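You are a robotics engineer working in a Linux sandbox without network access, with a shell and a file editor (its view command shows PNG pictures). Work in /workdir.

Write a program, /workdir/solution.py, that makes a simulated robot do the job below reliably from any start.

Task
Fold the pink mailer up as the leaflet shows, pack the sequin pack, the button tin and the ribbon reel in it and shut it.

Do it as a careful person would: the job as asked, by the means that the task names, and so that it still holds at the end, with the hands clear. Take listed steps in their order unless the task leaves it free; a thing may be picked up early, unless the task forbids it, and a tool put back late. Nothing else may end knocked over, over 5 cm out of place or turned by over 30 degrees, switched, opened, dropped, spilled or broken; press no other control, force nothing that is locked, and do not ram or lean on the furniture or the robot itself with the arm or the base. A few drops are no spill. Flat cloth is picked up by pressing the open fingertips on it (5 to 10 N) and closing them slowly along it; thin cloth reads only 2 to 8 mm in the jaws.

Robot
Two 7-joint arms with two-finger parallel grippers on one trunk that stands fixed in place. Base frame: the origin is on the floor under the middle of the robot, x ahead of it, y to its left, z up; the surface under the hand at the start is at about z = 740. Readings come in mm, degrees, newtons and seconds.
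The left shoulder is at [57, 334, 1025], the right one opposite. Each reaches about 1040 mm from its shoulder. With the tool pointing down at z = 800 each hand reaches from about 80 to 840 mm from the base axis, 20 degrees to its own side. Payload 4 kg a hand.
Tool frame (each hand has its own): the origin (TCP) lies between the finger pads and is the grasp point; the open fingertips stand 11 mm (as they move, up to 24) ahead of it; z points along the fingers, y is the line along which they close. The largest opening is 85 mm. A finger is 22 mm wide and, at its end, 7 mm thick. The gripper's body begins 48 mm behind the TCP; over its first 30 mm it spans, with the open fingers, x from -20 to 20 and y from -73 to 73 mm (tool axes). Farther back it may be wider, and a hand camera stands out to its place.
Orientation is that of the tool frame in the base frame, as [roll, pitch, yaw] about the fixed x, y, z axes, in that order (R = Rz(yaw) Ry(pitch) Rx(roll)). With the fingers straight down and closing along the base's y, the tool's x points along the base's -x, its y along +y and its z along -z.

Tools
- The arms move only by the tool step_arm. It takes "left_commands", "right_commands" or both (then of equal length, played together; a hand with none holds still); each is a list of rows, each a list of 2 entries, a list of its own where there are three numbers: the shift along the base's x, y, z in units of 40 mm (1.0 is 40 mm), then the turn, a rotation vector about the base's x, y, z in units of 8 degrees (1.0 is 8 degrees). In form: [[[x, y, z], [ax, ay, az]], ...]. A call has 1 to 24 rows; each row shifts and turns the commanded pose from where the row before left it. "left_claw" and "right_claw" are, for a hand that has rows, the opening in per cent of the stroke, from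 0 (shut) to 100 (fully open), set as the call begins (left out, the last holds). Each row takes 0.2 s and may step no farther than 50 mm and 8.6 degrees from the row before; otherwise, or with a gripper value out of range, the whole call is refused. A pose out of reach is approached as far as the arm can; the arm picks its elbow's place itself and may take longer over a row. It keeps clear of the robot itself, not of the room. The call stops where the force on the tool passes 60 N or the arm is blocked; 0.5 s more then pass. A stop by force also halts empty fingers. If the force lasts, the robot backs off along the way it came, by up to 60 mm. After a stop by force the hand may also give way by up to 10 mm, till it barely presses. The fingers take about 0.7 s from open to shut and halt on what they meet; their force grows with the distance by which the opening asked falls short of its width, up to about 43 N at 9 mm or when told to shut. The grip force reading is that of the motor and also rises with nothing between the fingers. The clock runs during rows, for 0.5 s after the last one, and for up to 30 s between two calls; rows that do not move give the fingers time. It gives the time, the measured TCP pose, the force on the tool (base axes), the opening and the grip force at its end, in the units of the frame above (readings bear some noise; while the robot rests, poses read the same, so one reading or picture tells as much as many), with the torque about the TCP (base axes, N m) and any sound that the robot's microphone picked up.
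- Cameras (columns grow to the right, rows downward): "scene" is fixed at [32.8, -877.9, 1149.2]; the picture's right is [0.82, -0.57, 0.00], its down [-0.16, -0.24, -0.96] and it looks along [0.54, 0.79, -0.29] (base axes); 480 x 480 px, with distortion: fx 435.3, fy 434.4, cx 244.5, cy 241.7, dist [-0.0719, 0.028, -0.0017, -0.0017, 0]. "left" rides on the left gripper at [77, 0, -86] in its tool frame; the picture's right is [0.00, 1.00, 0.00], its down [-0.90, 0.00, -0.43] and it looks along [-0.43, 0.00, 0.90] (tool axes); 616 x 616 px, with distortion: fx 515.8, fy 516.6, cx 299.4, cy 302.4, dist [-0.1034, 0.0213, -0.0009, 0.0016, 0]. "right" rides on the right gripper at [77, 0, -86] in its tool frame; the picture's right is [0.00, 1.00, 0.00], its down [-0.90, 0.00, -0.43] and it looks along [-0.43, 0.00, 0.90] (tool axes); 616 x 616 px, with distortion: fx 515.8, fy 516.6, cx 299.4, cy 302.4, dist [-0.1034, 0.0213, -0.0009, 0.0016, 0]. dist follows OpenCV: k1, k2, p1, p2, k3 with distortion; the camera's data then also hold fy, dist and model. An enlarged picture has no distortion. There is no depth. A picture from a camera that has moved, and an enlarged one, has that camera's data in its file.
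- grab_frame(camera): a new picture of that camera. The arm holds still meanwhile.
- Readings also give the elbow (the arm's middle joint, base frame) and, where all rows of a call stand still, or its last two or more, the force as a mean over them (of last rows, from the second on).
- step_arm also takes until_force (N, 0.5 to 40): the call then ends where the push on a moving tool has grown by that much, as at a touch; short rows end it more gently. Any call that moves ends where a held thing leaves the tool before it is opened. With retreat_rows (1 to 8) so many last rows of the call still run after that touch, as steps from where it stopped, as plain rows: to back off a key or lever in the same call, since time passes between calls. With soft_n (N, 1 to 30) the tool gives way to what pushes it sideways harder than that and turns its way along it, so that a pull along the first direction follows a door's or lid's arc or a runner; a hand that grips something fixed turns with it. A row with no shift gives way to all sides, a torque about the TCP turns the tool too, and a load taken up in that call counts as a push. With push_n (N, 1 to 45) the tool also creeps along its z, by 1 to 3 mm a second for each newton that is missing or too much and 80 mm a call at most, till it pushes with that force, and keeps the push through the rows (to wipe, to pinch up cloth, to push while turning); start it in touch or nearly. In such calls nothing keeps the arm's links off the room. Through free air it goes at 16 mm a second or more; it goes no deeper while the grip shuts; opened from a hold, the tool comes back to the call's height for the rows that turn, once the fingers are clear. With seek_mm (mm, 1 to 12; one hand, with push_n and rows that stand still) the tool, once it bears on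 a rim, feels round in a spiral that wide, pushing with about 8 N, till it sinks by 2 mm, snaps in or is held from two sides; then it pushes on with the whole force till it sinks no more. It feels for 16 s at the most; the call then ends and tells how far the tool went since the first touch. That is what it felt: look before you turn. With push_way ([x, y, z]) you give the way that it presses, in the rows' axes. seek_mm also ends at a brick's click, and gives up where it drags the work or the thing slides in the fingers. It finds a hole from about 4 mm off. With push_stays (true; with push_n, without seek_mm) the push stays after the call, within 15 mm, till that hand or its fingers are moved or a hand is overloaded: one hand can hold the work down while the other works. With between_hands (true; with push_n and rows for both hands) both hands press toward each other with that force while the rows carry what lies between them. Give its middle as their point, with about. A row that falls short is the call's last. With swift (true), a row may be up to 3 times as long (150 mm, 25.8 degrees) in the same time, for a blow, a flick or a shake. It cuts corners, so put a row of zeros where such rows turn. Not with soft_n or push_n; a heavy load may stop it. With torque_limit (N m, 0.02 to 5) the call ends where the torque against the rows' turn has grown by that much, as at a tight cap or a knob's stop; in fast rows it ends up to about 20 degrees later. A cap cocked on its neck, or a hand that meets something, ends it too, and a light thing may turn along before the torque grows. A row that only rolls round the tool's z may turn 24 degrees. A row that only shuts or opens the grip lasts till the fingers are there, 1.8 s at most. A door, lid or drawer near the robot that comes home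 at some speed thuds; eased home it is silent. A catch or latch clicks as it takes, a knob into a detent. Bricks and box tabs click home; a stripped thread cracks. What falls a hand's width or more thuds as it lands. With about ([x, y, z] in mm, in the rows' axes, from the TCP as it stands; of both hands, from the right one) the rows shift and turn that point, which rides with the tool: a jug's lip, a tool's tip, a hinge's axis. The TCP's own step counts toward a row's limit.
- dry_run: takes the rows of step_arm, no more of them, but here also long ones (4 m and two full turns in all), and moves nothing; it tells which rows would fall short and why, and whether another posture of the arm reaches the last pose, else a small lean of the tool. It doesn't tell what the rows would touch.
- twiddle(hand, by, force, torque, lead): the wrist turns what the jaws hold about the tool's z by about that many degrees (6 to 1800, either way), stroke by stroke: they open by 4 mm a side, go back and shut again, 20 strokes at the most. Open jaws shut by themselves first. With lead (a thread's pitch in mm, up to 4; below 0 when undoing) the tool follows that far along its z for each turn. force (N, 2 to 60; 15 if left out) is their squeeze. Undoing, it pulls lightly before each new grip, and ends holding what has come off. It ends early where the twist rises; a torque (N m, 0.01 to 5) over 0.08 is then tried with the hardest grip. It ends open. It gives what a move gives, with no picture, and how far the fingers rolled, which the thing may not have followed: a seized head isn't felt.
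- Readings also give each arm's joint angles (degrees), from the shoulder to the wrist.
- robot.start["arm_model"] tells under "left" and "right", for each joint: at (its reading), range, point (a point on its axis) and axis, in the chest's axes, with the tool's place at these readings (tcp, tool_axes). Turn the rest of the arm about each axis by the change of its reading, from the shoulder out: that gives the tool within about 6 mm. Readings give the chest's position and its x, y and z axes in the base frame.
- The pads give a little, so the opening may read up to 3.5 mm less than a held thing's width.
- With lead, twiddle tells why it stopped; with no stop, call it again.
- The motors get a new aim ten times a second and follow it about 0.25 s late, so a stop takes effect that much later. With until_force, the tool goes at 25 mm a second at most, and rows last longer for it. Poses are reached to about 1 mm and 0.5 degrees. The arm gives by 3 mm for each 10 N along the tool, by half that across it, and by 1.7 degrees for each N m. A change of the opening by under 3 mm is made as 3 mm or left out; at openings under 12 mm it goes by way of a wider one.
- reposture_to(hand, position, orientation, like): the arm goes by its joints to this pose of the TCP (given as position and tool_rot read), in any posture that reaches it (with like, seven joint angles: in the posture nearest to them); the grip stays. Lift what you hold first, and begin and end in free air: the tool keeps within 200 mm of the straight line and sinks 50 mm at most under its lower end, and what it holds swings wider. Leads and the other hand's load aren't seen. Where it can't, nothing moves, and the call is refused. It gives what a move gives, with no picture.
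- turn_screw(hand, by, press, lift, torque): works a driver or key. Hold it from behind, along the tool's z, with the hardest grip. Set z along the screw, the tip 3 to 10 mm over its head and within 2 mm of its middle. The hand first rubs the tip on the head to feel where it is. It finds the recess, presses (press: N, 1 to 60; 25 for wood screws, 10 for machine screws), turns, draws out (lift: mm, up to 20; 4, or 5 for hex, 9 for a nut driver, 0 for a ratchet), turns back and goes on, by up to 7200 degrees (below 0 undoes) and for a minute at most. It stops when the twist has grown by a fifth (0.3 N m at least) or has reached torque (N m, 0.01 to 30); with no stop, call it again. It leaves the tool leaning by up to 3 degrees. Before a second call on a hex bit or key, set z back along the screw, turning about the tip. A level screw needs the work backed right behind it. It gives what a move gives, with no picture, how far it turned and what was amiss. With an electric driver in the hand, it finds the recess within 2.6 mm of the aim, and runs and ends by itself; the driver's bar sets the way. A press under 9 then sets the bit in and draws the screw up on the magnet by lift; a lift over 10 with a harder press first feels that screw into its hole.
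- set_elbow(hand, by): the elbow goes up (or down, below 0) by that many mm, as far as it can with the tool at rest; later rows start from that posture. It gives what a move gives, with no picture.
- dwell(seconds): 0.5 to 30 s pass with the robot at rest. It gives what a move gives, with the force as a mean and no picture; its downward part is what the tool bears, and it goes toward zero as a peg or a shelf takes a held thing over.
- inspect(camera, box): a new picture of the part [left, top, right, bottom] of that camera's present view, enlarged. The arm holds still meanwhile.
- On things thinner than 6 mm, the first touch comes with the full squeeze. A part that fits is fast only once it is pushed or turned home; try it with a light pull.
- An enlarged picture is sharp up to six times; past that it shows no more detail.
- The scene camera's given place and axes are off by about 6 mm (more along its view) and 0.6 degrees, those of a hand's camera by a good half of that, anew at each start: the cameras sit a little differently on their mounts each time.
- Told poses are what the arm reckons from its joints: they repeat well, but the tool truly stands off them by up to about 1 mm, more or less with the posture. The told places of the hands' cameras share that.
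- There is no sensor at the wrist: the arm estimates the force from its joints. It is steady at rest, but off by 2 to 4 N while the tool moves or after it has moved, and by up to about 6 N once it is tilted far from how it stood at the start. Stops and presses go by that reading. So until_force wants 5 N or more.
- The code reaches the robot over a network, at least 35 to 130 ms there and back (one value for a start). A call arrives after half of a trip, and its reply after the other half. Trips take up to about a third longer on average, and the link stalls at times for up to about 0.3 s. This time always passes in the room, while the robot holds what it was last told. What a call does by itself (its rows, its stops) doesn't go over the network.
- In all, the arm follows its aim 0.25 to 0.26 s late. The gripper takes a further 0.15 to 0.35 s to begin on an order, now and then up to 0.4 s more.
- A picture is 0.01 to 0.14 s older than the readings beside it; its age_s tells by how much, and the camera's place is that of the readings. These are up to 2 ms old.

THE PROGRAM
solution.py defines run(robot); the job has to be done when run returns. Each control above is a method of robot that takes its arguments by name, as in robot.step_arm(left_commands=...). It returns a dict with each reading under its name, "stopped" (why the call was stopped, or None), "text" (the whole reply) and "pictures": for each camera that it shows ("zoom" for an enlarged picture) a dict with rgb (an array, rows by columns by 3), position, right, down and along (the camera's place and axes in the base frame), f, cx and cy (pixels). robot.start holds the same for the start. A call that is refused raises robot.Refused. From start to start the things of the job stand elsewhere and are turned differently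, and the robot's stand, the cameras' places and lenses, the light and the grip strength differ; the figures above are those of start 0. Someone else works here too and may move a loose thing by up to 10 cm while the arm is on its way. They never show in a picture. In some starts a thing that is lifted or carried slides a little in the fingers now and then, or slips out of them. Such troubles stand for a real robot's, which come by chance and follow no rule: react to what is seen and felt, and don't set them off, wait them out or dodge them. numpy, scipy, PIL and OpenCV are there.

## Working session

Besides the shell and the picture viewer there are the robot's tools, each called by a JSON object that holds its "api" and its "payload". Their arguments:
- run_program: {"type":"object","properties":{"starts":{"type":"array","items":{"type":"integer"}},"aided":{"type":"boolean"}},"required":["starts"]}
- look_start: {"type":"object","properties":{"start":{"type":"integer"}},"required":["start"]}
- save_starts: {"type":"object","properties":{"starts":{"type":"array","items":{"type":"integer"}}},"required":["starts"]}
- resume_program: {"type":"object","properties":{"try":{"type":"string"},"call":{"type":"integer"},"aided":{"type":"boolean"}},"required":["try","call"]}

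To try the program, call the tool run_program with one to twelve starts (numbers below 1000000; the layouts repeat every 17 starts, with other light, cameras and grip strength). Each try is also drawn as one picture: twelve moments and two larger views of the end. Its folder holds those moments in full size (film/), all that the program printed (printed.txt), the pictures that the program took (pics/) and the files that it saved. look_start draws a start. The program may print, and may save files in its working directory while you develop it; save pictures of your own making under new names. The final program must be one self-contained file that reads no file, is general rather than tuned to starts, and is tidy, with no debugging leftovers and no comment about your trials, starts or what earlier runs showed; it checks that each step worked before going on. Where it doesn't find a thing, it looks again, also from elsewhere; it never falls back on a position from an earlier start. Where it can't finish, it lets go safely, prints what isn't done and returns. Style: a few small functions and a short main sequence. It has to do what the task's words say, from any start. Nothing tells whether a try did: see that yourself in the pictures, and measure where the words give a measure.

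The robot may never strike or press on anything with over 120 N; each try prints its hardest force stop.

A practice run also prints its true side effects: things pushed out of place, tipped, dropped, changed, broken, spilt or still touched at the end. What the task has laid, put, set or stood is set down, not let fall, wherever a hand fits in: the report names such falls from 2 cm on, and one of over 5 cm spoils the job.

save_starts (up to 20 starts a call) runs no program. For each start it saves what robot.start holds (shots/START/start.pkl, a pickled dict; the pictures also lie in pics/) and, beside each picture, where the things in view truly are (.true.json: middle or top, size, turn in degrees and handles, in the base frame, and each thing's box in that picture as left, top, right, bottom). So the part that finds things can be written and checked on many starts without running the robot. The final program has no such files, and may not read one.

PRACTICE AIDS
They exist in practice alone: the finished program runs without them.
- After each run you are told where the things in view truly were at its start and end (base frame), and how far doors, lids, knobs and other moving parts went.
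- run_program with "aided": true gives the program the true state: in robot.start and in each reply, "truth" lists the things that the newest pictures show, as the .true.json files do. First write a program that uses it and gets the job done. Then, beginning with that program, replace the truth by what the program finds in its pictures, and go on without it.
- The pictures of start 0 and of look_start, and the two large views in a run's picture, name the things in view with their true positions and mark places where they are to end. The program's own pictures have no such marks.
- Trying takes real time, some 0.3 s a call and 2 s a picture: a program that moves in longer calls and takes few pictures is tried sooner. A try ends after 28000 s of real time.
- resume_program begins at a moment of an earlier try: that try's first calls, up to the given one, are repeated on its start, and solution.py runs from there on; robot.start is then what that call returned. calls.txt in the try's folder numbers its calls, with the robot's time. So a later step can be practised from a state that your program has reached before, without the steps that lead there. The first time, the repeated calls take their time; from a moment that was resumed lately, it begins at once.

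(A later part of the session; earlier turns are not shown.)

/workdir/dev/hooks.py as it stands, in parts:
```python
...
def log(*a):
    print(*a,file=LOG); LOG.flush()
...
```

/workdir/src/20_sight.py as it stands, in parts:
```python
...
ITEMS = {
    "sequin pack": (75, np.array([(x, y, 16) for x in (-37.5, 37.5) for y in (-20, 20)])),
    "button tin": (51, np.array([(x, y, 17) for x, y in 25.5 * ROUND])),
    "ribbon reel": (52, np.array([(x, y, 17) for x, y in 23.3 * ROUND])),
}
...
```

{"api": "run_program", "payload": {"starts": [24,28,29,30,31,33,18,21], "aided": true}}

```text
start 24: the program ran to its end; ended at 709 s after 399 calls; force stops 0; side effects: none; picture: runs/032_start24/film.png
truly, at the start (base frame, mm): pink mailer middle [597.0, 58.0, 741.0], turned 128.0 degrees; sequin pack middle [521.0, 323.0, 748.0], turned 134.0 degrees; pink mailer inside top [594.0, 55.0, 743.0], turned 128.0 degrees; button tin middle [483.0, -467.0, 748.0], turned 8.0 degrees; ribbon reel middle [429.0, -342.0, 748.0], turned 82.0 degrees; pink mailer right outer wall middle [518.0, 161.0, 741.0], turned to -0.0 degrees (shut 90.0, open 0.0); pink mailer right wall top middle [496.0, 189.0, 741.0], turned to 0.0 degrees (shut 90.0, open 0.0); pink mailer right inner wall middle [475.0, 216.0, 741.0], turned to 0.0 degrees (shut 90.0, open 0.0); pink mailer right front ear middle [594.0, 208.0, 741.0], turned to -0.0 degrees (shut 90.0, open 0.0); pink mailer right back ear middle [452.0, 100.0, 741.0], turned to 0.0 degrees (shut 90.0, open 0.0); pink mailer front wall middle [668.0, 113.0, 741.0], turned to 0.0 degrees (shut 90.0, open 0.0); pink mailer back wall middle [525.0, 3.0, 741.0], turned to -0.0 degrees (shut 90.0, open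 0.0); pink mailer right lid wing middle [387.0, 36.0, 741.0], turned to 0.0 degrees (shut 90.0, open 0.0); pink mailer lid middle [455.0, -51.0, 741.0], turned to -0.0 degrees (shut 90.0, open 0.0); pink mailer left lid wing middle [521.0, -139.0, 741.0], turned to 0.0 degrees (shut 90.0, open 0.0); pink mailer tuck flap middle [387.0, -103.0, 741.0], turned to -0.0 degrees (shut 90.0, open 0.0)
truly, at the end (base frame, mm): pink mailer right wall top middle [473.0, 21.0, 805.0], turned to 90.3 degrees (shut 90.0, open 0.0); pink mailer left wall top middle [477.0, 211.0, 804.0], turned to 94.2 degrees (shut 90.0, open 0.0); pink mailer right outer wall middle [473.0, 17.0, 773.0], turned to 89.6 degrees (shut 90.0, open 0.0); pink mailer left outer wall middle [477.0, 214.0, 773.0], turned to 89.6 degrees (shut 90.0, open 0.0); pink mailer right lid wing middle [474.0, 28.0, 779.0], turned to 89.0 degrees (shut 90.0, open 0.0); pink mailer left lid wing middle [477.0, 204.0, 779.0], turned to 88.1 degrees (shut 90.0, open 0.0); pink mailer right inner wall middle [473.0, 24.0, 773.0], turned to 89.1 degrees (shut 90.0, open 0.0); pink mailer right front ear middle [440.0, 21.0, 772.0], turned to 89.5 degrees (shut 90.0, open 0.0); pink mailer left inner wall middle [477.0, 208.0, 773.0], turned to 86.1 degrees (shut 90.0, open 0.0); pink mailer lid middle [475.0, 116.0, 802.0], turned to 91.1 degrees (shut 90.0, open 0.0); pink mailer front wall middle [416.0, 117.0, 773.0], turned to 89.2 degrees (shut 90.0, open 0.0); pink mailer tuck flap middle [419.0, 117.0, 772.0], turned to 88.4 degrees (shut 90.0, open 0.0); pink mailer back wall middle [533.0, 115.0, 773.0], turned to 91.1 degrees (shut 90.0, open 0.0); leaflet middle [750.0, -406.0, 873.0], turned -98.0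 degrees
truly, parts that move: pink mailer right outer wall turns from 90 (shut) to 0 (open) degrees: -0 at the start, -0.2 to 90.4 on the way, 89.6 at the end; pink mailer right wall top turns from 90 (shut) to 0 (open) degrees: 0 at the start, -0.4 to 93.1 on the way, 90.3 at the end; pink mailer right inner wall turns from 90 (shut) to 0 (open) degrees: 0 at the start, 0 to 109 on the way, 89.1 at the end; pink mailer right front ear turns from 90 (shut) to 0 (open) degrees: -0 at the start, -17.9 to 142.2 on the way, 89.5 at the end; pink mailer right back ear turns from 90 (shut) to 0 (open) degrees: 0 at the start, -15.6 to 135.8 on the way, 89.5 at the end; pink mailer front wall turns from 90 (shut) to 0 (open) degrees: 0 at the start, 0 to 142.9 on the way, 89.2 at the end; pink mailer back wall turns from 90 (shut) to 0 (open) degrees: -0 at the start, -0 to 91.1 on the way, 91.1 at the end; pink mailer right lid wing turns from 90 (shut) to 0 (open) degrees: 0 at the start, 0 to 151.8 on the way, 89 at the end
The mailer is folded, packed and shut.

start 28: the program ran to its end; ended at 674 s after 373 calls; force stops 0; side effects: none; picture: runs/032_start28/film.png
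truly, at the start (base frame, mm): pink mailer middle [435.0, 40.0, 741.0], turned -103.0 degrees; sequin pack middle [408.0, 338.0, 748.0], turned 160.0 degrees; pink mailer inside top [438.0, 39.0, 743.0], turned -103.0 degrees; button tin middle [372.0, -260.0, 748.0], turned -61.0 degrees; ribbon reel middle [478.0, -236.0, 748.0], turned 131.0 degrees; pink mailer left outer wall middle [464.0, 167.0, 741.0], turned to -0.0 degrees (shut 90.0, open 0.0); pink mailer left wall top middle [472.0, 201.0, 741.0], turned to 0.0 degrees (shut 90.0, open 0.0); pink mailer left front ear middle [375.0, 178.0, 741.0], turned to -0.0 degrees (shut 90.0, open 0.0); pink mailer left inner wall middle [480.0, 234.0, 741.0], turned to 0.0 degrees (shut 90.0, open 0.0); pink mailer left back ear middle [549.0, 138.0, 741.0], turned to 0.0 degrees (shut 90.0, open 0.0); pink mailer front wall middle [347.0, 61.0, 741.0], turned to 0.0 degrees (shut 90.0, open 0.0); pink mailer right inner wall middle [390.0, -154.0, 741.0], turned to 0.0 degrees (shut 90.0, open 0.0); pink mailer back wall middle [523.0, 20.0, 741.0], turned to -0.0 degrees (shut 90.0, open 0.0); pink mailer right wall top middle [397.0, -120.0, 741.0], turned to 0.0 degrees (shut 90.0, open 0.0); pink mailer right outer wall middle [405.0, -86.0, 741.0], turned to -0.0 degrees (shut 90.0, open 0.0); pink mailer right back ear middle [494.0, -98.0, 741.0], turned to 0.0 degrees (shut 90.0, open 0.0)
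truly, at the end (base frame, mm): pink mailer right wall top middle [468.0, 30.0, 804.0], turned to 91.7 degrees (shut 90.0, open 0.0); pink mailer left wall top middle [474.0, 221.0, 804.0], turned to 94.3 degrees (shut 90.0, open 0.0); pink mailer right outer wall middle [468.0, 27.0, 773.0], turned to 89.6 degrees (shut 90.0, open 0.0); pink mailer right lid wing middle [469.0, 38.0, 779.0], turned to 89.0 degrees (shut 90.0, open 0.0); pink mailer right inner wall middle [468.0, 34.0, 773.0], turned to 87.7 degrees (shut 90.0, open 0.0); pink mailer left outer wall middle [475.0, 224.0, 773.0], turned to 89.6 degrees (shut 90.0, open 0.0); pink mailer right front ear middle [435.0, 32.0, 772.0], turned to 89.5 degrees (shut 90.0, open 0.0); pink mailer left lid wing middle [475.0, 213.0, 779.0], turned to 87.9 degrees (shut 90.0, open 0.0); pink mailer left inner wall middle [474.0, 217.0, 773.0], turned to 86.1 degrees (shut 90.0, open 0.0); pink mailer lid middle [472.0, 125.0, 802.0], turned to 91.1 degrees (shut 90.0, open 0.0); pink mailer front wall middle [412.0, 128.0, 773.0], turned to 89.2 degrees (shut 90.0, open 0.0); pink mailer tuck flap middle [415.0, 127.0, 772.0], turned to 88.4 degrees (shut 90.0, open 0.0); pink mailer back wall middle [530.0, 123.0, 773.0], turned to 91.1 degrees (shut 90.0, open 0.0); leaflet middle [726.0, -382.0, 873.0], turned -89.0 degrees
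truly, parts that move: pink mailer left outer wall turns from 90 (shut) to 0 (open) degrees: -0 at the start, -0 to 90.5 on the way, 89.6 at the end; pink mailer left wall top turns from 90 (shut) to 0 (open) degrees: 0 at the start, 0 to 98.8 on the way, 94.3 at the end; pink mailer left front ear turns from 90 (shut) to 0 (open) degrees: -0 at the start, -22.6 to 142.3 on the way, 89.5 at the end; pink mailer left inner wall turns from 90 (shut) to 0 (open) degrees: 0 at the start, 0 to 108.2 on the way, 86.1 at the end; pink mailer left back ear turns from 90 (shut) to 0 (open) degrees: 0 at the start, -14.1 to 137.3 on the way, 89.5 at the end; pink mailer front wall turns from 90 (shut) to 0 (open) degrees: 0 at the start, 0 to 144.6 on the way, 89.2 at the end; pink mailer right inner wall turns from 90 (shut) to 0 (open) degrees: 0 at the start, 0 to 108.6 on the way, 87.7 at the end; pink mailer back wall turns from 90 (shut) to 0 (open) degrees: -0 at the start, -0 to 91.7 on the way, 91.1 at the end
The mailer is folded, packed and shut.

start 29: the program ran to its end; ended at 847 s after 489 calls; force stops 0; side effects: none; picture: runs/032_start29/film.png
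truly, at the start (base frame, mm): pink mailer middle [488.0, 87.0, 741.0], turned 165.0 degrees; sequin pack middle [324.0, 274.0, 748.0], turned 64.0 degrees; pink mailer inside top [487.0, 83.0, 743.0], turned 165.0 degrees; button tin middle [273.0, -185.0, 748.0], turned 52.0 degrees; ribbon reel middle [433.0, -253.0, 748.0], turned -156.0 degrees; pink mailer front wall middle [512.0, 174.0, 741.0], turned to 0.0 degrees (shut 90.0, open 0.0); pink mailer right front ear middle [395.0, 205.0, 741.0], turned to -0.0 degrees (shut 90.0, open 0.0); pink mailer right outer wall middle [363.0, 121.0, 741.0], turned to -0.0 degrees (shut 90.0, open 0.0); pink mailer left front ear middle [629.0, 141.0, 741.0], turned to -0.0 degrees (shut 90.0, open 0.0); pink mailer tuck flap middle [419.0, -168.0, 741.0], turned to -0.0 degrees (shut 90.0, open 0.0); pink mailer lid middle [441.0, -86.0, 741.0], turned to -0.0 degrees (shut 90.0, open 0.0); pink mailer right wall top middle [329.0, 130.0, 741.0], turned to 0.0 degrees (shut 90.0, open 0.0); pink mailer right inner wall middle [296.0, 139.0, 741.0], turned to 0.0 degrees (shut 90.0, open 0.0); pink mailer left lid wing middle [548.0, -116.0, 741.0], turned to 0.0 degrees (shut 90.0, open 0.0); pink mailer right lid wing middle [335.0, -58.0, 741.0], turned to 0.0 degrees (shut 90.0, open 0.0); pink mailer back wall middle [465.0, 0.0, 741.0], turned to -0.0 degrees (shut 90.0, open 0.0)
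truly, at the end (base frame, mm): pink mailer middle [503.0, 120.0, 741.0], turned -101.0 degrees; sequin pack middle [519.0, 124.0, 751.0], turned -100.0 degrees; pink mailer inside top [506.0, 119.0, 743.0], turned -101.0 degrees; button tin middle [481.0, 175.0, 751.0], turned 179.0 degrees; ribbon reel middle [473.0, 100.0, 760.0], turned -163.0 degrees; pink mailer right lid wing middle [538.0, 1.0, 863.0], turned to 0.2 degrees (shut 90.0, open 0.0); pink mailer tuck flap middle [536.0, 114.0, 935.0], turned to 54.1 degrees (shut 90.0, open 0.0); pink mailer right wall top middle [484.0, 27.0, 805.0], turned to 86.6 degrees (shut 90.0, open 0.0); pink mailer lid middle [560.0, 109.0, 862.0], turned to 1.1 degrees (shut 90.0, open 0.0); pink mailer right front ear middle [452.0, 33.0, 772.0], turned to 89.5 degrees (shut 90.0, open 0.0); pink mailer right inner wall middle [485.0, 30.0, 774.0], turned to 92.8 degrees (shut 90.0, open 0.0); pink mailer right outer wall middle [484.0, 23.0, 773.0], turned to 89.6 degrees (shut 90.0, open 0.0); pink mailer right back ear middle [516.0, 20.0, 772.0], turned to 89.5 degrees (shut 90.0, open 0.0); pink mailer left lid wing middle [579.0, 218.0, 863.0], turned to 5.4 degrees (shut 90.0, open 0.0); pink mailer front wall middle [445.0, 131.0, 773.0], turned to 89.9 degrees (shut 90.0, open 0.0); pink mailer back wall middle [561.0, 109.0, 773.0], turned to 89.9 degrees (shut 90.0, open 0.0)
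truly, parts that move: pink mailer front wall turns from 90 (shut) to 0 (open) degrees: 0 at the start, -0.1 to 144.1 on the way, 89.9 at the end; pink mailer right front ear turns from 90 (shut) to 0 (open) degrees: -0 at the start, -21.2 to 142 on the way, 89.5 at the end; pink mailer right outer wall turns from 90 (shut) to 0 (open) degrees: -0 at the start, -0.2 to 90.4 on the way, 89.6 at the end; pink mailer left front ear turns from 90 (shut) to 0 (open) degrees: -0 at the start, -21.2 to 141.1 on the way, 89.5 at the end; pink mailer tuck flap turns from 90 (shut) to 0 (open) degrees: -0 at the start, -0.5 to 102.4 on the way, 54.1 at the end; pink mailer lid turns from 90 (shut) to 0 (open) degrees: -0 at the start, -0.1 to 3.5 on the way, 1.1 at the end; pink mailer right wall top turns from 90 (shut) to 0 (open) degrees: 0 at the start, -0.3 to 97.6 on the way, 86.6 at the end; pink mailer right inner wall turns from 90 (shut) to 0 (open) degrees: 0 at the start, 0 to 111.2 on the way, 92.8 at the end
Stopped, because the tuck flap isn't between the fingers. Not done: fold the tuck flap and the left wing, shut the lid.

start 30: the program ran to its end; ended at 696 s after 373 calls; force stops 0; side effects: none; picture: runs/032_start30/film.png
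truly, at the start (base frame, mm): pink mailer middle [450.0, -106.0, 741.0], turned -99.0 degrees; sequin pack middle [648.0, 206.0, 748.0], turned -165.0 degrees; pink mailer inside top [454.0, -107.0, 743.0], turned -99.0 degrees; button tin middle [464.0, -458.0, 748.0], turned -153.0 degrees; ribbon reel middle [568.0, -388.0, 748.0], turned 111.0 degrees; pink mailer left front ear middle [380.0, 28.0, 741.0], turned to -0.0 degrees (shut 90.0, open 0.0); pink mailer right inner wall middle [419.0, -303.0, 741.0], turned to 0.0 degrees (shut 90.0, open 0.0); pink mailer left outer wall middle [470.0, 22.0, 741.0], turned to -0.0 degrees (shut 90.0, open 0.0); pink mailer left wall top middle [475.0, 57.0, 741.0], turned to 0.0 degrees (shut 90.0, open 0.0); pink mailer right wall top middle [424.0, -269.0, 741.0], turned to 0.0 degrees (shut 90.0, open 0.0); pink mailer front wall middle [361.0, -92.0, 741.0], turned to 0.0 degrees (shut 90.0, open 0.0); pink mailer left inner wall middle [481.0, 91.0, 741.0], turned to 0.0 degrees (shut 90.0, open 0.0); pink mailer right back ear middle [519.0, -239.0, 741.0], turned to 0.0 degrees (shut 90.0, open 0.0); pink mailer right outer wall middle [430.0, -234.0, 741.0], turned to -0.0 degrees (shut 90.0, open 0.0); pink mailer right lid wing middle [611.0, -243.0, 741.0], turned to 0.0 degrees (shut 90.0, open 0.0); pink mailer left back ear middle [557.0, 0.0, 741.0], turned to 0.0 degrees (shut 90.0, open 0.0)
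truly, at the end (base frame, mm): pink mailer right wall top middle [494.0, 19.0, 804.0], turned to 90.9 degrees (shut 90.0, open 0.0); pink mailer left wall top middle [490.0, 210.0, 804.0], turned to 94.1 degrees (shut 90.0, open 0.0); pink mailer right outer wall middle [494.0, 16.0, 773.0], turned to 89.6 degrees (shut 90.0, open 0.0); pink mailer right lid wing middle [495.0, 27.0, 779.0], turned to 89.0 degrees (shut 90.0, open 0.0); pink mailer right front ear middle [461.0, 19.0, 772.0], turned to 89.5 degrees (shut 90.0, open 0.0); pink mailer right inner wall middle [494.0, 23.0, 773.0], turned to 88.5 degrees (shut 90.0, open 0.0); pink mailer left outer wall middle [490.0, 213.0, 773.0], turned to 89.6 degrees (shut 90.0, open 0.0); pink mailer left lid wing middle [491.0, 202.0, 779.0], turned to 88.1 degrees (shut 90.0, open 0.0); pink mailer left inner wall middle [490.0, 206.0, 773.0], turned to 86.0 degrees (shut 90.0, open 0.0); pink mailer left front ear middle [457.0, 209.0, 772.0], turned to 89.5 degrees (shut 90.0, open 0.0); pink mailer lid middle [493.0, 115.0, 802.0], turned to 91.1 degrees (shut 90.0, open 0.0); pink mailer front wall middle [433.0, 113.0, 773.0], turned to 89.2 degrees (shut 90.0, open 0.0); pink mailer tuck flap middle [436.0, 113.0, 772.0], turned to 88.5 degrees (shut 90.0, open 0.0); pink mailer back wall middle [551.0, 116.0, 773.0], turned to 91.1 degrees (shut 90.0, open 0.0)
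truly, parts that move: pink mailer left front ear turns from 90 (shut) to 0 (open) degrees: -0 at the start, -26 to 139.3 on the way, 89.5 at the end; pink mailer right inner wall turns from 90 (shut) to 0 (open) degrees: 0 at the start, 0 to 108.6 on the way, 88.5 at the end; pink mailer left outer wall turns from 90 (shut) to 0 (open) degrees: -0 at the start, -0 to 90.4 on the way, 89.6 at the end; pink mailer left wall top turns from 90 (shut) to 0 (open) degrees: 0 at the start, -0.2 to 98.4 on the way, 94.1 at the end; pink mailer right wall top turns from 90 (shut) to 0 (open) degrees: 0 at the start, 0 to 98.4 on the way, 90.9 at the end; pink mailer front wall turns from 90 (shut) to 0 (open) degrees: 0 at the start, 0 to 145.8 on the way, 89.2 at the end; pink mailer left inner wall turns from 90 (shut) to 0 (open) degrees: 0 at the start, 0 to 109.4 on the way, 86 at the end; pink mailer right back ear turns from 90 (shut) to 0 (open) degrees: 0 at the start, -15.1 to 140.1 on the way, 89.5 at the end
The mailer is folded, packed and shut.

start 31: the program ran to its end; ended at 713 s after 382 calls; force stops 0; side effects: none; picture: runs/032_start31/film.png
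truly, at the start (base frame, mm): pink mailer middle [470.0, 36.0, 741.0], turned -60.0 degrees; sequin pack middle [475.0, 312.0, 748.0], turned 57.0 degrees; pink mailer inside top [473.0, 38.0, 743.0], turned -60.0 degrees; button tin middle [443.0, -291.0, 748.0], turned 111.0 degrees; ribbon reel middle [395.0, -147.0, 748.0], turned -130.0 degrees; pink mailer right inner wall middle [570.0, -136.0, 741.0], turned to 0.0 degrees (shut 90.0, open 0.0); pink mailer right front ear middle [454.0, -113.0, 741.0], turned to -0.0 degrees (shut 90.0, open 0.0); pink mailer right wall top middle [553.0, -106.0, 741.0], turned to 0.0 degrees (shut 90.0, open 0.0); pink mailer right outer wall middle [535.0, -76.0, 741.0], turned to -0.0 degrees (shut 90.0, open 0.0); pink mailer right back ear middle [608.0, -24.0, 741.0], turned to 0.0 degrees (shut 90.0, open 0.0); leaflet middle [787.0, -248.0, 873.0], turned -98.0 degrees; pink mailer front wall middle [392.0, -9.0, 741.0], turned to 0.0 degrees (shut 90.0, open 0.0); pink mailer left outer wall middle [404.0, 148.0, 741.0], turned to -0.0 degrees (shut 90.0, open 0.0); pink mailer left wall top middle [387.0, 179.0, 741.0], turned to 0.0 degrees (shut 90.0, open 0.0); pink mailer left back ear middle [486.0, 186.0, 741.0], turned to 0.0 degrees (shut 90.0, open 0.0); pink mailer left inner wall middle [370.0, 208.0, 741.0], turned to 0.0 degrees (shut 90.0, open 0.0)
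truly, at the end (base frame, mm): pink mailer right wall top middle [480.0, 18.0, 804.0], turned to 92.8 degrees (shut 90.0, open 0.0); pink mailer left wall top middle [472.0, 208.0, 804.0], turned to 94.0 degrees (shut 90.0, open 0.0); pink mailer right outer wall middle [480.0, 15.0, 773.0], turned to 89.6 degrees (shut 90.0, open 0.0); pink mailer left outer wall middle [471.0, 212.0, 773.0], turned to 89.6 degrees (shut 90.0, open 0.0); pink mailer right lid wing middle [480.0, 26.0, 779.0], turned to 89.0 degrees (shut 90.0, open 0.0); pink mailer left lid wing middle [473.0, 201.0, 779.0], turned to 88.2 degrees (shut 90.0, open 0.0); pink mailer right inner wall middle [480.0, 22.0, 773.0], turned to 86.6 degrees (shut 90.0, open 0.0); pink mailer left inner wall middle [472.0, 205.0, 773.0], turned to 86.2 degrees (shut 90.0, open 0.0); pink mailer left front ear middle [438.0, 207.0, 772.0], turned to 89.5 degrees (shut 90.0, open 0.0); pink mailer lid middle [476.0, 113.0, 802.0], turned to 91.2 degrees (shut 90.0, open 0.0); pink mailer front wall middle [416.0, 111.0, 773.0], turned to 89.3 degrees (shut 90.0, open 0.0); pink mailer tuck flap middle [419.0, 111.0, 772.0], turned to 88.4 degrees (shut 90.0, open 0.0); pink mailer back wall middle [534.0, 116.0, 773.0], turned to 91.1 degrees (shut 90.0, open 0.0); leaflet middle [787.0, -248.0, 873.0], turned -98.0 degrees
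truly, parts that move: pink mailer right inner wall turns from 90 (shut) to 0 (open) degrees: 0 at the start, 0 to 109.3 on the way, 86.6 at the end; pink mailer right front ear turns from 90 (shut) to 0 (open) degrees: -0 at the start, -25.4 to 140.5 on the way, 89.5 at the end; pink mailer right wall top turns from 90 (shut) to 0 (open) degrees: 0 at the start, -0.4 to 98 on the way, 92.8 at the end; pink mailer right outer wall turns from 90 (shut) to 0 (open) degrees: -0 at the start, -1 to 90.4 on the way, 89.6 at the end; pink mailer right back ear turns from 90 (shut) to 0 (open) degrees: 0 at the start, -16.3 to 138.2 on the way, 89.5 at the end; pink mailer front wall turns from 90 (shut) to 0 (open) degrees: 0 at the start, 0 to 145.6 on the way, 89.3 at the end; pink mailer left outer wall turns from 90 (shut) to 0 (open) degrees: -0 at the start, -0 to 90.5 on the way, 89.6 at the end; pink mailer left wall top turns from 90 (shut) to 0 (open) degrees: 0 at the start, -0.1 to 98.6 on the way, 94 at the end
The mailer is folded, packed and shut.

start 33: the program ran to its end; ended at 719 s after 380 calls; force stops 0; side effects: none; picture: runs/032_start33/film.png
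truly, at the start (base frame, mm): pink mailer middle [511.0, 93.0, 741.0], turned -108.0 degrees; sequin pack middle [467.0, 370.0, 748.0], turned 110.0 degrees; pink mailer inside top [515.0, 91.0, 743.0], turned -108.0 degrees; button tin middle [361.0, -182.0, 748.0], turned -154.0 degrees; ribbon reel middle [467.0, -316.0, 748.0], turned -16.0 degrees; pink mailer left front ear middle [465.0, 236.0, 741.0], turned to -0.0 degrees (shut 90.0, open 0.0); pink mailer left outer wall middle [553.0, 216.0, 741.0], turned to -0.0 degrees (shut 90.0, open 0.0); pink mailer left wall top middle [564.0, 249.0, 741.0], turned to 0.0 degrees (shut 90.0, open 0.0); pink mailer left inner wall middle [574.0, 282.0, 741.0], turned to 0.0 degrees (shut 90.0, open 0.0); pink mailer front wall middle [426.0, 121.0, 741.0], turned to 0.0 degrees (shut 90.0, open 0.0); pink mailer right inner wall middle [449.0, -96.0, 741.0], turned to 0.0 degrees (shut 90.0, open 0.0); pink mailer left back ear middle [634.0, 179.0, 741.0], turned to 0.0 degrees (shut 90.0, open 0.0); pink mailer right wall top middle [459.0, -64.0, 741.0], turned to 0.0 degrees (shut 90.0, open 0.0); leaflet middle [747.0, -305.0, 873.0], turned -100.0 degrees; pink mailer right back ear middle [558.0, -51.0, 741.0], turned to 0.0 degrees (shut 90.0, open 0.0); pink mailer right outer wall middle [470.0, -31.0, 741.0], turned to -0.0 degrees (shut 90.0, open 0.0)
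truly, at the end (base frame, mm): pink mailer middle [482.0, 113.0, 741.0], turned -90.0 degrees; pink mailer right wall top middle [482.0, 18.0, 804.0], turned to 90.7 degrees (shut 90.0, open 0.0); pink mailer left wall top middle [481.0, 208.0, 804.0], turned to 94.1 degrees (shut 90.0, open 0.0); pink mailer right outer wall middle [482.0, 15.0, 773.0], turned to 89.6 degrees (shut 90.0, open 0.0); pink mailer right lid wing middle [482.0, 26.0, 780.0], turned to 89.0 degrees (shut 90.0, open 0.0); pink mailer left lid wing middle [481.0, 201.0, 780.0], turned to 88.0 degrees (shut 90.0, open 0.0); pink mailer left outer wall middle [481.0, 212.0, 773.0], turned to 89.6 degrees (shut 90.0, open 0.0); pink mailer right inner wall middle [482.0, 22.0, 773.0], turned to 88.6 degrees (shut 90.0, open 0.0); pink mailer left inner wall middle [481.0, 205.0, 773.0], turned to 86.2 degrees (shut 90.0, open 0.0); pink mailer lid middle [482.0, 113.0, 803.0], turned to 90.1 degrees (shut 90.0, open 0.0); pink mailer tuck flap middle [425.0, 113.0, 774.0], turned to 89.5 degrees (shut 90.0, open 0.0); pink mailer front wall middle [422.0, 113.0, 773.0], turned to 89.2 degrees (shut 90.0, open 0.0); pink mailer back wall middle [540.0, 114.0, 773.0], turned to 91.1 degrees (shut 90.0, open 0.0); leaflet middle [747.0, -305.0, 873.0], turned -100.0 degrees
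truly, parts that move: pink mailer left front ear turns from 90 (shut) to 0 (open) degrees: -0 at the start, -23.9 to 142.2 on the way, 89.5 at the end; pink mailer left outer wall turns from 90 (shut) to 0 (open) degrees: -0 at the start, -0 to 90.5 on the way, 89.6 at the end; pink mailer left wall top turns from 90 (shut) to 0 (open) degrees: 0 at the start, -0.3 to 99.2 on the way, 94.1 at the end; pink mailer left inner wall turns from 90 (shut) to 0 (open) degrees: 0 at the start, 0 to 105.5 on the way, 86.2 at the end; pink mailer front wall turns from 90 (shut) to 0 (open) degrees: 0 at the start, 0 to 145.1 on the way, 89.2 at the end; pink mailer right inner wall turns from 90 (shut) to 0 (open) degrees: 0 at the start, 0 to 109.9 on the way, 88.6 at the end; pink mailer left back ear turns from 90 (shut) to 0 (open) degrees: 0 at the start, -14.4 to 141.3 on the way, 89.5 at the end; pink mailer right wall top turns from 90 (shut) to 0 (open) degrees: 0 at the start, -0.3 to 98 on the way, 90.7 at the end
The mailer is folded, packed and shut.

start 18: the program ran to its end; ended at 669 s after 370 calls; force stops 0; side effects: none; picture: runs/032_start18/film.png
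truly, at the start (base frame, mm): pink mailer middle [551.0, 77.0, 741.0], turned 165.0 degrees; sequin pack middle [450.0, 492.0, 748.0], turned -110.0 degrees; pink mailer inside top [550.0, 73.0, 743.0], turned 165.0 degrees; button tin middle [433.0, -359.0, 748.0], turned -130.0 degrees; ribbon reel middle [391.0, -248.0, 748.0], turned 143.0 degrees; pink mailer tuck flap middle [483.0, -179.0, 741.0], turned to -0.0 degrees (shut 90.0, open 0.0); pink mailer lid middle [505.0, -97.0, 741.0], turned to -0.0 degrees (shut 90.0, open 0.0); pink mailer left lid wing middle [611.0, -125.0, 741.0], turned to 0.0 degrees (shut 90.0, open 0.0); pink mailer right lid wing middle [398.0, -69.0, 741.0], turned to 0.0 degrees (shut 90.0, open 0.0); pink mailer right front ear middle [456.0, 194.0, 741.0], turned to -0.0 degrees (shut 90.0, open 0.0); pink mailer back wall middle [528.0, -11.0, 741.0], turned to -0.0 degrees (shut 90.0, open 0.0); leaflet middle [770.0, -274.0, 873.0], turned -93.0 degrees; pink mailer left back ear middle [645.0, -40.0, 741.0], turned to 0.0 degrees (shut 90.0, open 0.0); pink mailer front wall middle [574.0, 164.0, 741.0], turned to 0.0 degrees (shut 90.0, open 0.0); pink mailer right outer wall middle [425.0, 110.0, 741.0], turned to -0.0 degrees (shut 90.0, open 0.0); pink mailer right wall top middle [391.0, 119.0, 741.0], turned to 0.0 degrees (shut 90.0, open 0.0)
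truly, at the end (base frame, mm): pink mailer left wall top middle [478.0, 212.0, 804.0], turned to 94.1 degrees (shut 90.0, open 0.0); pink mailer right wall top middle [480.0, 21.0, 804.0], turned to 91.8 degrees (shut 90.0, open 0.0); pink mailer left outer wall middle [478.0, 215.0, 773.0], turned to 89.6 degrees (shut 90.0, open 0.0); pink mailer right outer wall middle [480.0, 18.0, 773.0], turned to 89.6 degrees (shut 90.0, open 0.0); pink mailer left lid wing middle [478.0, 204.0, 779.0], turned to 88.0 degrees (shut 90.0, open 0.0); pink mailer right lid wing middle [481.0, 29.0, 779.0], turned to 89.0 degrees (shut 90.0, open 0.0); pink mailer left inner wall middle [478.0, 208.0, 773.0], turned to 86.3 degrees (shut 90.0, open 0.0); pink mailer left front ear middle [444.0, 211.0, 772.0], turned to 89.5 degrees (shut 90.0, open 0.0); pink mailer right inner wall middle [480.0, 25.0, 773.0], turned to 87.6 degrees (shut 90.0, open 0.0); pink mailer lid middle [479.0, 116.0, 802.0], turned to 91.2 degrees (shut 90.0, open 0.0); pink mailer front wall middle [420.0, 116.0, 773.0], turned to 89.3 degrees (shut 90.0, open 0.0); pink mailer tuck flap middle [423.0, 116.0, 772.0], turned to 88.4 degrees (shut 90.0, open 0.0); pink mailer back wall middle [537.0, 117.0, 773.0], turned to 91.0 degrees (shut 90.0, open 0.0); leaflet middle [770.0, -274.0, 873.0], turned -93.0 degrees
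truly, parts that move: pink mailer tuck flap turns from 90 (shut) to 0 (open) degrees: -0 at the start, -0 to 109.7 on the way, 88.4 at the end; pink mailer lid turns from 90 (shut) to 0 (open) degrees: -0 at the start, -2.8 to 91.2 on the way, 91.2 at the end; pink mailer left lid wing turns from 90 (shut) to 0 (open) degrees: 0 at the start, -11.3 to 141.8 on the way, 88 at the end; pink mailer right lid wing turns from 90 (shut) to 0 (open) degrees: 0 at the start, 0 to 149.6 on the way, 89 at the end; pink mailer right front ear turns from 90 (shut) to 0 (open) degrees: -0 at the start, -20.3 to 137.6 on the way, 89.5 at the end; pink mailer back wall turns from 90 (shut) to 0 (open) degrees: -0 at the start, -0.1 to 92.3 on the way, 91 at the end; pink mailer left back ear turns from 90 (shut) to 0 (open) degrees: 0 at the start, -14 to 141.4 on the way, 89.5 at the end; pink mailer front wall turns from 90 (shut) to 0 (open) degrees: 0 at the start, 0 to 143.8 on the way, 89.3 at the end
The mailer is folded, packed and shut.

start 21: the program ran to its end; ended at 717 s after 384 calls; force stops 0; side effects: none; picture: runs/032_start21/film.png
truly, at the start (base frame, mm): pink mailer middle [565.0, -21.0, 741.0], turned -78.0 degrees; sequin pack middle [630.0, 325.0, 748.0], turned 54.0 degrees; pink mailer inside top [569.0, -20.0, 743.0], turned -78.0 degrees; button tin middle [616.0, -397.0, 748.0], turned -35.0 degrees; ribbon reel middle [716.0, -214.0, 748.0], turned 41.0 degrees; pink mailer left inner wall middle [523.0, 174.0, 741.0], turned to 0.0 degrees (shut 90.0, open 0.0); pink mailer left wall top middle [531.0, 140.0, 741.0], turned to 0.0 degrees (shut 90.0, open 0.0); pink mailer left outer wall middle [538.0, 106.0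, 741.0], turned to -0.0 degrees (shut 90.0, open 0.0); pink mailer left front ear middle [452.0, 79.0, 741.0], turned to -0.0 degrees (shut 90.0, open 0.0); pink mailer left back ear middle [627.0, 116.0, 741.0], turned to 0.0 degrees (shut 90.0, open 0.0); pink mailer right front ear middle [503.0, -158.0, 741.0], turned to -0.0 degrees (shut 90.0, open 0.0); pink mailer right wall top middle [599.0, -182.0, 741.0], turned to 0.0 degrees (shut 90.0, open 0.0); pink mailer right inner wall middle [606.0, -216.0, 741.0], turned to 0.0 degrees (shut 90.0, open 0.0); pink mailer left lid wing middle [718.0, 124.0, 741.0], turned to 0.0 degrees (shut 90.0, open 0.0); pink mailer front wall middle [476.0, -40.0, 741.0], turned to 0.0 degrees (shut 90.0, open 0.0); pink mailer right outer wall middle [592.0, -148.0, 741.0], turned to -0.0 degrees (shut 90.0, open 0.0)
truly, at the end (base frame, mm): pink mailer right wall top middle [540.0, -23.0, 805.0], turned to 89.0 degrees (shut 90.0, open 0.0); pink mailer left wall top middle [535.0, 167.0, 804.0], turned to 94.0 degrees (shut 90.0, open 0.0); pink mailer right outer wall middle [540.0, -26.0, 773.0], turned to 89.6 degrees (shut 90.0, open 0.0); pink mailer left outer wall middle [535.0, 171.0, 773.0], turned to 89.6 degrees (shut 90.0, open 0.0); pink mailer left lid wing middle [536.0, 160.0, 779.0], turned to 88.0 degrees (shut 90.0, open 0.0); pink mailer right lid wing middle [541.0, -15.0, 779.0], turned to 89.1 degrees (shut 90.0, open 0.0); pink mailer right inner wall middle [540.0, -19.0, 774.0], turned to 90.3 degrees (shut 90.0, open 0.0); pink mailer left inner wall middle [536.0, 164.0, 773.0], turned to 86.3 degrees (shut 90.0, open 0.0); pink mailer lid middle [538.0, 72.0, 802.0], turned to 91.2 degrees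 (shut 90.0, open 0.0); pink mailer front wall middle [478.0, 71.0, 773.0], turned to 89.3 degrees (shut 90.0, open 0.0); pink mailer tuck flap middle [481.0, 71.0, 772.0], turned to 88.3 degrees (shut 90.0, open 0.0); pink mailer back wall middle [596.0, 74.0, 773.0], turned to 91.0 degrees (shut 90.0, open 0.0); leaflet middle [876.0, -343.0, 873.0], turned -90.0 degrees
truly, parts that move: pink mailer left inner wall turns from 90 (shut) to 0 (open) degrees: 0 at the start, 0 to 105.9 on the way, 86.3 at the end; pink mailer left wall top turns from 90 (shut) to 0 (open) degrees: 0 at the start, -0.4 to 98.6 on the way, 94 at the end; pink mailer left outer wall turns from 90 (shut) to 0 (open) degrees: -0 at the start, -0 to 90.4 on the way, 89.6 at the end; pink mailer left front ear turns from 90 (shut) to 0 (open) degrees: -0 at the start, -18.4 to 141.1 on the way, 89.5 at the end; pink mailer left back ear turns from 90 (shut) to 0 (open) degrees: 0 at the start, -14.5 to 138.2 on the way, 89.5 at the end; pink mailer right front ear turns from 90 (shut) to 0 (open) degrees: -0 at the start, -18.4 to 144.4 on the way, 89.5 at the end; pink mailer right wall top turns from 90 (shut) to 0 (open) degrees: 0 at the start, -0.5 to 98.1 on the way, 89 at the end; pink mailer right inner wall turns from 90 (shut) to 0 (open) degrees: 0 at the start, 0 to 109.2 on the way, 90.3 at the end
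The mailer is folded, packed and shut.
```

```bash
cd /workdir; cp -r src /tmp/src_032; cat > dev/sum.sh <<'E'
#!/bin/bash
# sum.sh RUN : failures, hard stops, item places
for d in /workdir/runs/$1_start*; do echo "== ${d##*/} $(grep END $d/log.txt)"; grep -E "FAILED|passed its limit|blocked|out of reach|thud" $d/log.txt | cut -c1-170; grep ITEMS $d/log.txt | tail -2 | head -1 | sed 's/sequin //;s/button //;s/ribbon //' | cut -c1-170; done
E
chmod +x dev/sum.sh; dev/sum.sh 032; sed -n '/STAGE pack sequin/,$p' runs/032_start29/log.txt | grep -v " rest " | cut -c1-150 | head -90
```

```text
== 032_start18 END 370 22 cpu s
  ITEMS pack:-5,35/-4,34,11 y92 t0 tin:-50,-15/-56,-18,11 y-136 t0 reel:22,-22/21,-23,11 y144 t0
== 032_start21 END 384 22 cpu s
  ITEMS pack:-4,32/-2,35,11 y-87 t0 tin:-50,-18/-55,-18,11 y-32 t0 reel:22,-22/23,-21,11 y-1 t0
== 032_start24 END 399 23 cpu s
  ITEMS pack:1,30/-2,33,11 y90 t0 tin:-51,-19/-55,-20,11 y9 t0 reel:22,-24/21,-23,11 y83 t0
== 032_start28 END 373 21 cpu s
  ITEMS pack:1,30/-0,32,11 y89 t0 tin:-53,-16/-56,-17,11 y-63 t0 reel:20,-21/23,-21,11 y131 t0
== 032_start29 END 489 23 cpu s
26 pick_up t37 l(259,-159,40) F-2,-1,-1  left hand out of reach, approached as far as the arm can: row 1 (row 1: joint 4 at its end (1 is at the shoulder); short by 11.0 
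27 pick_up t38 l(257,-160,30) F-1,-0,-0  left hand out of reach, approached as far as the arm can: row 2 (row 2: joint 4 at its end (1 is at the shoulder); short by 12.0 
33 pick_up t44 l(259,-161,39) F-1,-0,1  left hand out of reach, approached as far as the arm can: row 1 (row 1: joint 4 at its end (1 is at the shoulder); short by 9.0 mm
34 pick_up t45 l(257,-161,29) F-3,-1,0  left hand out of reach, approached as far as the arm can: row 2 (row 2: joint 4 at its end (1 is at the shoulder); short by 11.0 m
40 pick_up t51 l(258,-161,38) F-2,-2,1  left hand out of reach, approached as far as the arm can: row 1 (row 1: joint 4 at its end (1 is at the shoulder); short by 8.0 mm
41 pick_up t52 l(256,-161,28) F-2,-0,1  left hand out of reach, approached as far as the arm can: row 2 (row 2: joint 4 at its end (1 is at the shoulder); short by 11.0 m
47 pick_up t58 l(259,-160,40) F-2,-1,-0  left hand out of reach, approached as far as the arm can: row 1 (row 1: joint 4 at its end (1 is at the shoulder); short by 11.0 
48 pick_up t59 l(256,-161,30) F-1,-0,-1  left hand out of reach, approached as far as the arm can: row 2 (row 2: joint 4 at its end (1 is at the shoulder); short by 12.0 
FAILED begin_folding Failed("the sequin pack can't be picked up")
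295 put_in t534 l(-190,-194,34) F1,2,0  left hand out of reach, approached as far as the arm can: row 12 (row 12: joint 4 at its end (1 is at the shoulder); short by 3.0 
FAILED pack button tin Failed("the button tin isn't in the tray")
FAILED pack button tin Failed("the button tin can't be picked up")
FAILED fold_lid_left Failed('the tuck panel stands at only 36 degrees')
FAILED fold_lid_left Failed("the tuck flap isn't between the fingers")
FAILED fold_lid_left Failed("the tuck flap isn't between the fingers")
FAILED fold_lid_left Failed("the tuck flap isn't between the fingers")
  ITEMS pack:-14,-15/-9,16,11 y-103 t0 tin:-48,-30/-52,-30,11 y177 t0 reel:380,18/380,18,8 y-156 t0
== 032_start30 END 373 21 cpu s
  ITEMS pack:2,34/1,32,11 y90 t0 tin:-53,-17/-57,-21,11 y-153 t0 reel:21,-21/22,-23,11 y112 t0
== 032_start31 END 382 21 cpu s
  ITEMS pack:-6,33/-4,33,11 y-87 t0 tin:-50,-17/-56,-20,11 y118 t0 reel:23,-20/22,-21,11 y107 t0
== 032_start33 END 380 22 cpu s
  ITEMS pack:-1,34/-4,34,11 y90 t0 tin:-50,-19/-56,-20,11 y-102 t0 reel:24,-22/23,-22,11 y-16 t0
STAGE pack sequin pack after call 289
290 pick_up t523 l(-187,-196,60) F-0,1,1 w85.2 
292 pick_up t524 l(-188,-198,30) F-1,2,1 
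293 pick_up t526 l(-188,-197,7) F-0,2,1 
294 pick_up t528 l(-188,-198,8) F-1,2,0 w74.0 
295 put_in t534 l(-190,-194,34) F1,2,0  left hand out of reach, approached as far as the arm can: row 12 (row 12: joint 4 at its end (1 is at the shou
296 put_in t538 l(1,26,63) F-0,2,1  stopped in row 19 (left hand): the held thing left the tool; the commanded pose is now the measured one
297 rise t540 l(1,26,140) F-2,1,-0 
298 rise t541 l(1,26,140) F-2,2,0 w85.2 
299 put_in t542 l(-200,-35,170) F-1,2,-2 
306 look 
  SEEN 476,121,-89 err -1.6,-1.2,0.5
  ITEMS sequin pack:-18,10/-19,12,11 y-90 t0 button tin:304,-208/304,-206,8 y52 t0 ribbon reel:373,-47/373,-47,8 y-156 t0
STAGE pack button tin after call 308
309 pick_up t558 r(304,-208,60) F-1,-1,-3 w85.2 
311 pick_up t559 r(303,-208,30) F-0,1,-2 
312 pick_up t561 r(303,-209,8) F-2,2,-1 
313 pick_up t562 r(302,-208,8) F-1,1,-4 w50.0 
314 put_in t569 r(227,-55,32) F-0,-0,-2 
315 put_in t570 r(215,-30,32) F-1,-2,-2 
316 put_in t574 r(-23,-18,20) F1,-1,4 
317 set_down t575 r(-23,-19,14) F-1,-1,-0 M479,122,741,-90,0 stopped in row 2 (right hand): the force on the tool changed by as much as was asked; the
318 set_down t577 r(-22,-18,12) F-2,1,-0 w59.6 
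319 set_down t578 r(-22,-23,43) F0,2,-2 
320 put_in t579 r(19,-18,40) F-2,-1,-1 w0.0 
321 put_in t583 r(-0,-18,8) F-3,1,-2 
322 rise t585 r(-0,-18,140) F-0,1,-2 
323 rise t586 r(-0,-18,140) F1,1,-0 w85.2 
324 put_in t588 r(199,-34,170) F-1,1,-1 
330 look 
  SEEN 477,121,-90 err -1.5,-1.0,0.2
FAILED pack button tin Failed("the button tin isn't in the tray")
338 pick_up t608 l(-48,-35,61) F-1,3,3 w85.2 
340 rise t609 l(-48,-34,141) F1,2,1 
341 rise t610 l(-48,-34,141) F1,2,0 w85.2 
342 pick_up t611 l(-62,-33,60) F-1,3,1 w85.2 
344 pick_up t612 l(-61,-33,30) F-1,2,2 
345 pick_up t614 l(-61,-33,9) F-1,-0,6 
346 pick_up t616 l(-59,-29,12) F1,3,7 w54.4 M489,129,745,-82,3 F=91 lid=0
347 pick_up t617 l(-61,-32,7) F-1,2,2 w85.2 M489,129,741,-82,0
348 rise t618 l(-61,-32,140) F-1,2,0 
349 rise t619 l(-61,-32,140) F-1,2,-0 w85.2 
350 pick_up t620 l(-61,-33,60) F-1,2,-0 w85.2 
352 pick_up t622 l(-59,-28,30) F-0,2,0 
353 pick_up t624 l(-57,-24,18) F1,0,2  stopped in row 2 (left hand): the force on the tool changed by as much as was asked; the commanded pose now lie
354 pick_up t625 l(-57,-24,18) F1,1,3 w86.0 
355 rise t626 l(-58,-24,139) F-1,2,0 
356 rise t627 l(-58,-24,139) F-1,1,0 w85.2 
357 pick_up t628 l(-60,-29,59) F-0,2,1 w85.2 
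359 pick_up t631 l(-62,-21,29) F-1,4,3 M505,125,741,-98,0
360 pick_up t633 l(-61,-21,13) F-1,3,1 M504,123,742,-99,0 F=90 stopped in row 2 (left hand): the force on the tool changed by as much as was asked; th
361 pick_up t634 l(-62,-20,13) F-1,3,1 w86.0 M504,123,741,-100,0
362 rise t635 l(-62,-21,140) F-1,3,0 M500,123,741,-103,0
363 rise t636 l(-61,-21,140) F-1,3,-0 w85.2 
364 pick_up t638 l(-62,-21,61) F-1,-0,1 w85.2 
366 rise t639 l(-62,-21,261) F-1,1,-1 
367 rise t640 l(-62,-21,261) F-1,1,-1 w85.2 
368 find t643 l(-209,45,431) F-1,2,-0 
370 find t644 l(-209,45,431) F-1,1,0 
371 rise t645 l(-209,45,431) F-1,1,0 
372 rise t646 l(-209,45,431) F-1,1,0 w85.2 
373 pick_up t648 l(-57,3,61) F-1,1,-0 w85.2 
375 pick_up t649 l(-59,4,31) F0,2,1 
376 pick_up t651 l(-58,9,17) F-2,1,2  stopped in row 2 (left hand): the force on the tool changed by as much as was asked; the commanded pose now lies
377 pick_up t653 l(-58,9,17) F-2,1,3 w86.0 
378 rise t654 l(-58,8,140) F-1,1,-1 
379 rise t655 l(-58,8,140) F-1,1,-1 w85.2 
FAILED pack button tin Failed("the button tin can't be picked up")
380 let_go t656 l(-58,8,140) F-1,1,-1 w85.2 
381 let_go t657 l(-45,0,268) F-1,3,-0 
393 look 
  SEEN 499,122,-103 err -1.5,-1.0,0.4
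  ITEMS sequin pack:-14,-15/-9,16,11 y-103 t0 button tin:-48,-30/-52,-30,11 y177 t0 ribbon reel:380,18/380,18,8 y-156 t0
STAGE pack ribbon reel after call 395
396 pick_up t674 r(380,17,61) F-2,0,0 w85.2 
398 pick_up t675 r(382,18,31) F-0,2,1 
399 pick_up t676 r(382,18,7) F-2,-0,-1 
400 pick_up t678 r(382,18,8) F-0,-1,-2 w51.6 
401 put_in t681 r(215,-30,33) F1,1,-1 
402 put_in t684 r(22,-21,21) F0,1,6 
403 set_down t685 r(22,-22,14) F-2,1,1  stopped in row 2 (right hand): the force on the tool changed by as much as was asked; the commanded pose now l
404 set_down t687 r(22,-21,13) F-1,3,-1 w60.4 
405 set_down t688 r(23,-26,43) F0,0,-3 
406 rise t690 r(23,-26,140) F-3,1,-2 
407 rise t691 r(23,-26,140) F-1,-0,1 w85.2 
408 put_in t693 r(201,-35,170) F-3,-0,-1 
414 look 
  SEEN 498,122,-102 err -1.6,-1.2,0.5
  ITEMS sequin pack:-14,-15/-9,17,11 y-102 t0 button tin:-48,-29/-52,-29,11 y177 t0 ribbon reel:33,-25/23,-22,20 y-165 t22
STAGE fold_lid_left after call 416
```

```bash
cd /workdir && sed -n '1,/STAGE raise_back/p' runs/032_start29/log.txt | grep -v -E " (rest|rise|pry|raise_front|pin) " | cut -c1-125 | awk 'NR<24 || NR>36' | head -60; sed -n '/STAGE fold_lid_left/,$p' runs/032_start29/log.txt | grep -v " rest " | cut -c1-150 | head -28
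```

```text
STAGE survey after call 0
1 survey t2 l(-129,165,390) F2,2,-2 w85.2 r(-130,-165,390) F0,1,-1 w85.2 M488,87,741,165,0
2 survey t4 l(-130,165,389) F2,2,-1 
3 survey t6 r(-130,-165,390) F0,2,-2 
6 survey t9 l(0,330,429) F0,0,0 w85.2 r(-0,-330,429) F1,1,-1 w85.2 
9 survey t11 l(-20,200,249) F2,2,-1 w85.2 r(-20,-199,250) F1,1,0 w85.2 
  ITEMS sequin pack:207,-135/206,-138,8 y64 t0 button tin:137,319/136,318,8 y52 t0 ribbon reel:-36,342/-37,342,8 y-156 t0
STAGE begin_folding after call 11
12 pick_up t18 l(207,-135,59) F-1,-1,2 w85.2 
14 pick_up t20 l(207,-136,30) F0,-2,0 
15 pick_up t21 l(208,-137,7) F-2,-1,-0 
16 pick_up t23 l(208,-136,7) F-2,-2,-1 w68.4 
17 pick_up t24 l(208,-137,6) F-2,-2,-0 w85.2 
20 pick_up t27 l(208,-136,60) F-1,-1,1 w85.2 
24 pick_up t33 l(260,-159,59) F-1,0,0 w85.2 
26 pick_up t37 l(259,-159,40) F-2,-1,-1  left hand out of reach, approached as far as the arm can: row 1 (row 1: joint 4 at i
27 pick_up t38 l(257,-160,30) F-1,-0,-0  left hand out of reach, approached as far as the arm can: row 2 (row 2: joint 4 at i
28 pick_up t39 l(257,-160,30) F-1,0,-0 w85.2 
31 pick_up t43 l(261,-160,60) F-2,-2,-0 w85.2 
33 pick_up t44 l(259,-161,39) F-1,-0,1  left hand out of reach, approached as far as the arm can: row 1 (row 1: joint 4 at it
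34 pick_up t45 l(257,-161,29) F-3,-1,0  left hand out of reach, approached as far as the arm can: row 2 (row 2: joint 4 at it
35 pick_up t46 l(257,-162,29) F-3,-1,0 w85.2 
38 pick_up t50 l(260,-160,60) F-1,-2,-0 w85.2 
64 slide_blank t87 l(47,-234,-1) F-4,-2,4 r(3,121,3) F3,-2,7 M483,143,741,-125,0
65 slide_blank t89 l(134,-167,2) F-7,-1,8 r(-87,111,3) F5,-1,7 M470,111,742,-99,0
66 slide_blank t91 l(138,-168,149) F-0,-1,-0 r(-88,114,150) F-1,-1,-3 M470,110,742,-99,0
70 look 
  SEEN 468,111,-98 err -1.9,0.6,0.2 F=1/-0
71 slide_blank t99 l(-168,-77,16) F-1,2,1 w0.0 r(168,76,15) F0,0,-1 w0.0 
72 slide_blank t100 l(-162,-96,-0) F-2,2,4 r(142,96,-0) F-1,-4,1 M473,121,742,-92,0
73 slide_blank t102 l(-162,-95,150) F-2,2,-1 r(143,97,150) F-1,0,-2 
76 look 
  SEEN 471,121,-91 err -1.8,0.2,0.1 F=1/-0
82 look 
  SEEN 471,120,-91 err -1.4,-0.7,0.1 F=0/-0
95 ease_off t150 l(22,32,24) F-1,2,-0 M477,121,742,-91,0
101 look 
  SEEN 475,120,-91 err -1.9,-0.1,0.0 F=84/84
  ITEMS sequin pack:-184,-201/-184,-201,8 y65 t0 button tin:311,-196/310,-195,8 y52 t0 ribbon reel:374,-33/374,-33,8 y-156 t0
STAGE raise_back after call 101
STAGE fold_lid_left after call 416
417 clamp_wall t704 r(95,-16,85) F-1,-1,-2 w32.0 
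418 clamp_wall t705 r(95,-16,45) F-1,1,-1 
419 clamp_wall t707 r(95,-16,44) F-1,0,-2 w9.6 M499,121,742,-103,0 Ri=90
420 clamp_wall t708 r(95,-15,44) F1,-2,5 M499,121,741,-102,0
421 look 
  SEEN 498,120,-102 err -1.7,-0.8,0.4
422 crease_tuck t714 l(-189,57,266) F-2,1,0 w40.4 M499,122,741,-102,0
423 crease_tuck t715 l(-126,57,237) F-2,1,0 w40.4 
424 crease_tuck t717 l(-62,57,209) F-2,2,0 
425 crease_tuck t719 l(-61,57,208) F-1,2,0 w2.8 M499,123,741,-102,0
426 crease_tuck t722 l(-62,28,172) F-1,0,6 M501,124,741,-102,0 lid=3 tuck=102
427 crease_tuck t724 
428 crease_tuck t726 l(-62,33,196) F-4,1,-0 M500,124,742,-102,0 tuck=53
429 crease_tuck t728 l(-63,32,196) F-3,1,-1 w30.0 M500,123,741,-102,0 lid=1
430 crease_tuck t731 l(-190,-31,178) F-1,0,0 
433 look 
  SEEN 498,123,-102 err -1.6,-0.5,0.3 tuck=36/53
FAILED fold_lid_left Failed('the tuck panel stands at only 36 degrees')
434 let_go t738 r(96,-16,40) F-1,-0,-1 w34.8 Rt=90
435 let_go t740 r(96,-27,169) F-1,1,-1 
441 clamp_wall t751 r(94,-16,85) F-1,-0,-1 w31.6 M501,125,741,-101,0 tuck=55
442 clamp_wall t752 r(94,-16,45) F1,1,-1 
443 clamp_wall t754 r(95,-15,44) F-1,1,-0 w9.6 M502,122,742,-102,0
444 clamp_wall t755 r(94,-15,44) F1,-1,9 M502,122,741,-102,0
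445 look 
  SEEN 500,122,-102 err -1.6,-0.7,0.4 tuck=36/55
446 crease_tuck t761 l(-189,60,266) F-1,1,0 w40.4 M503,123,741,-102,0
```

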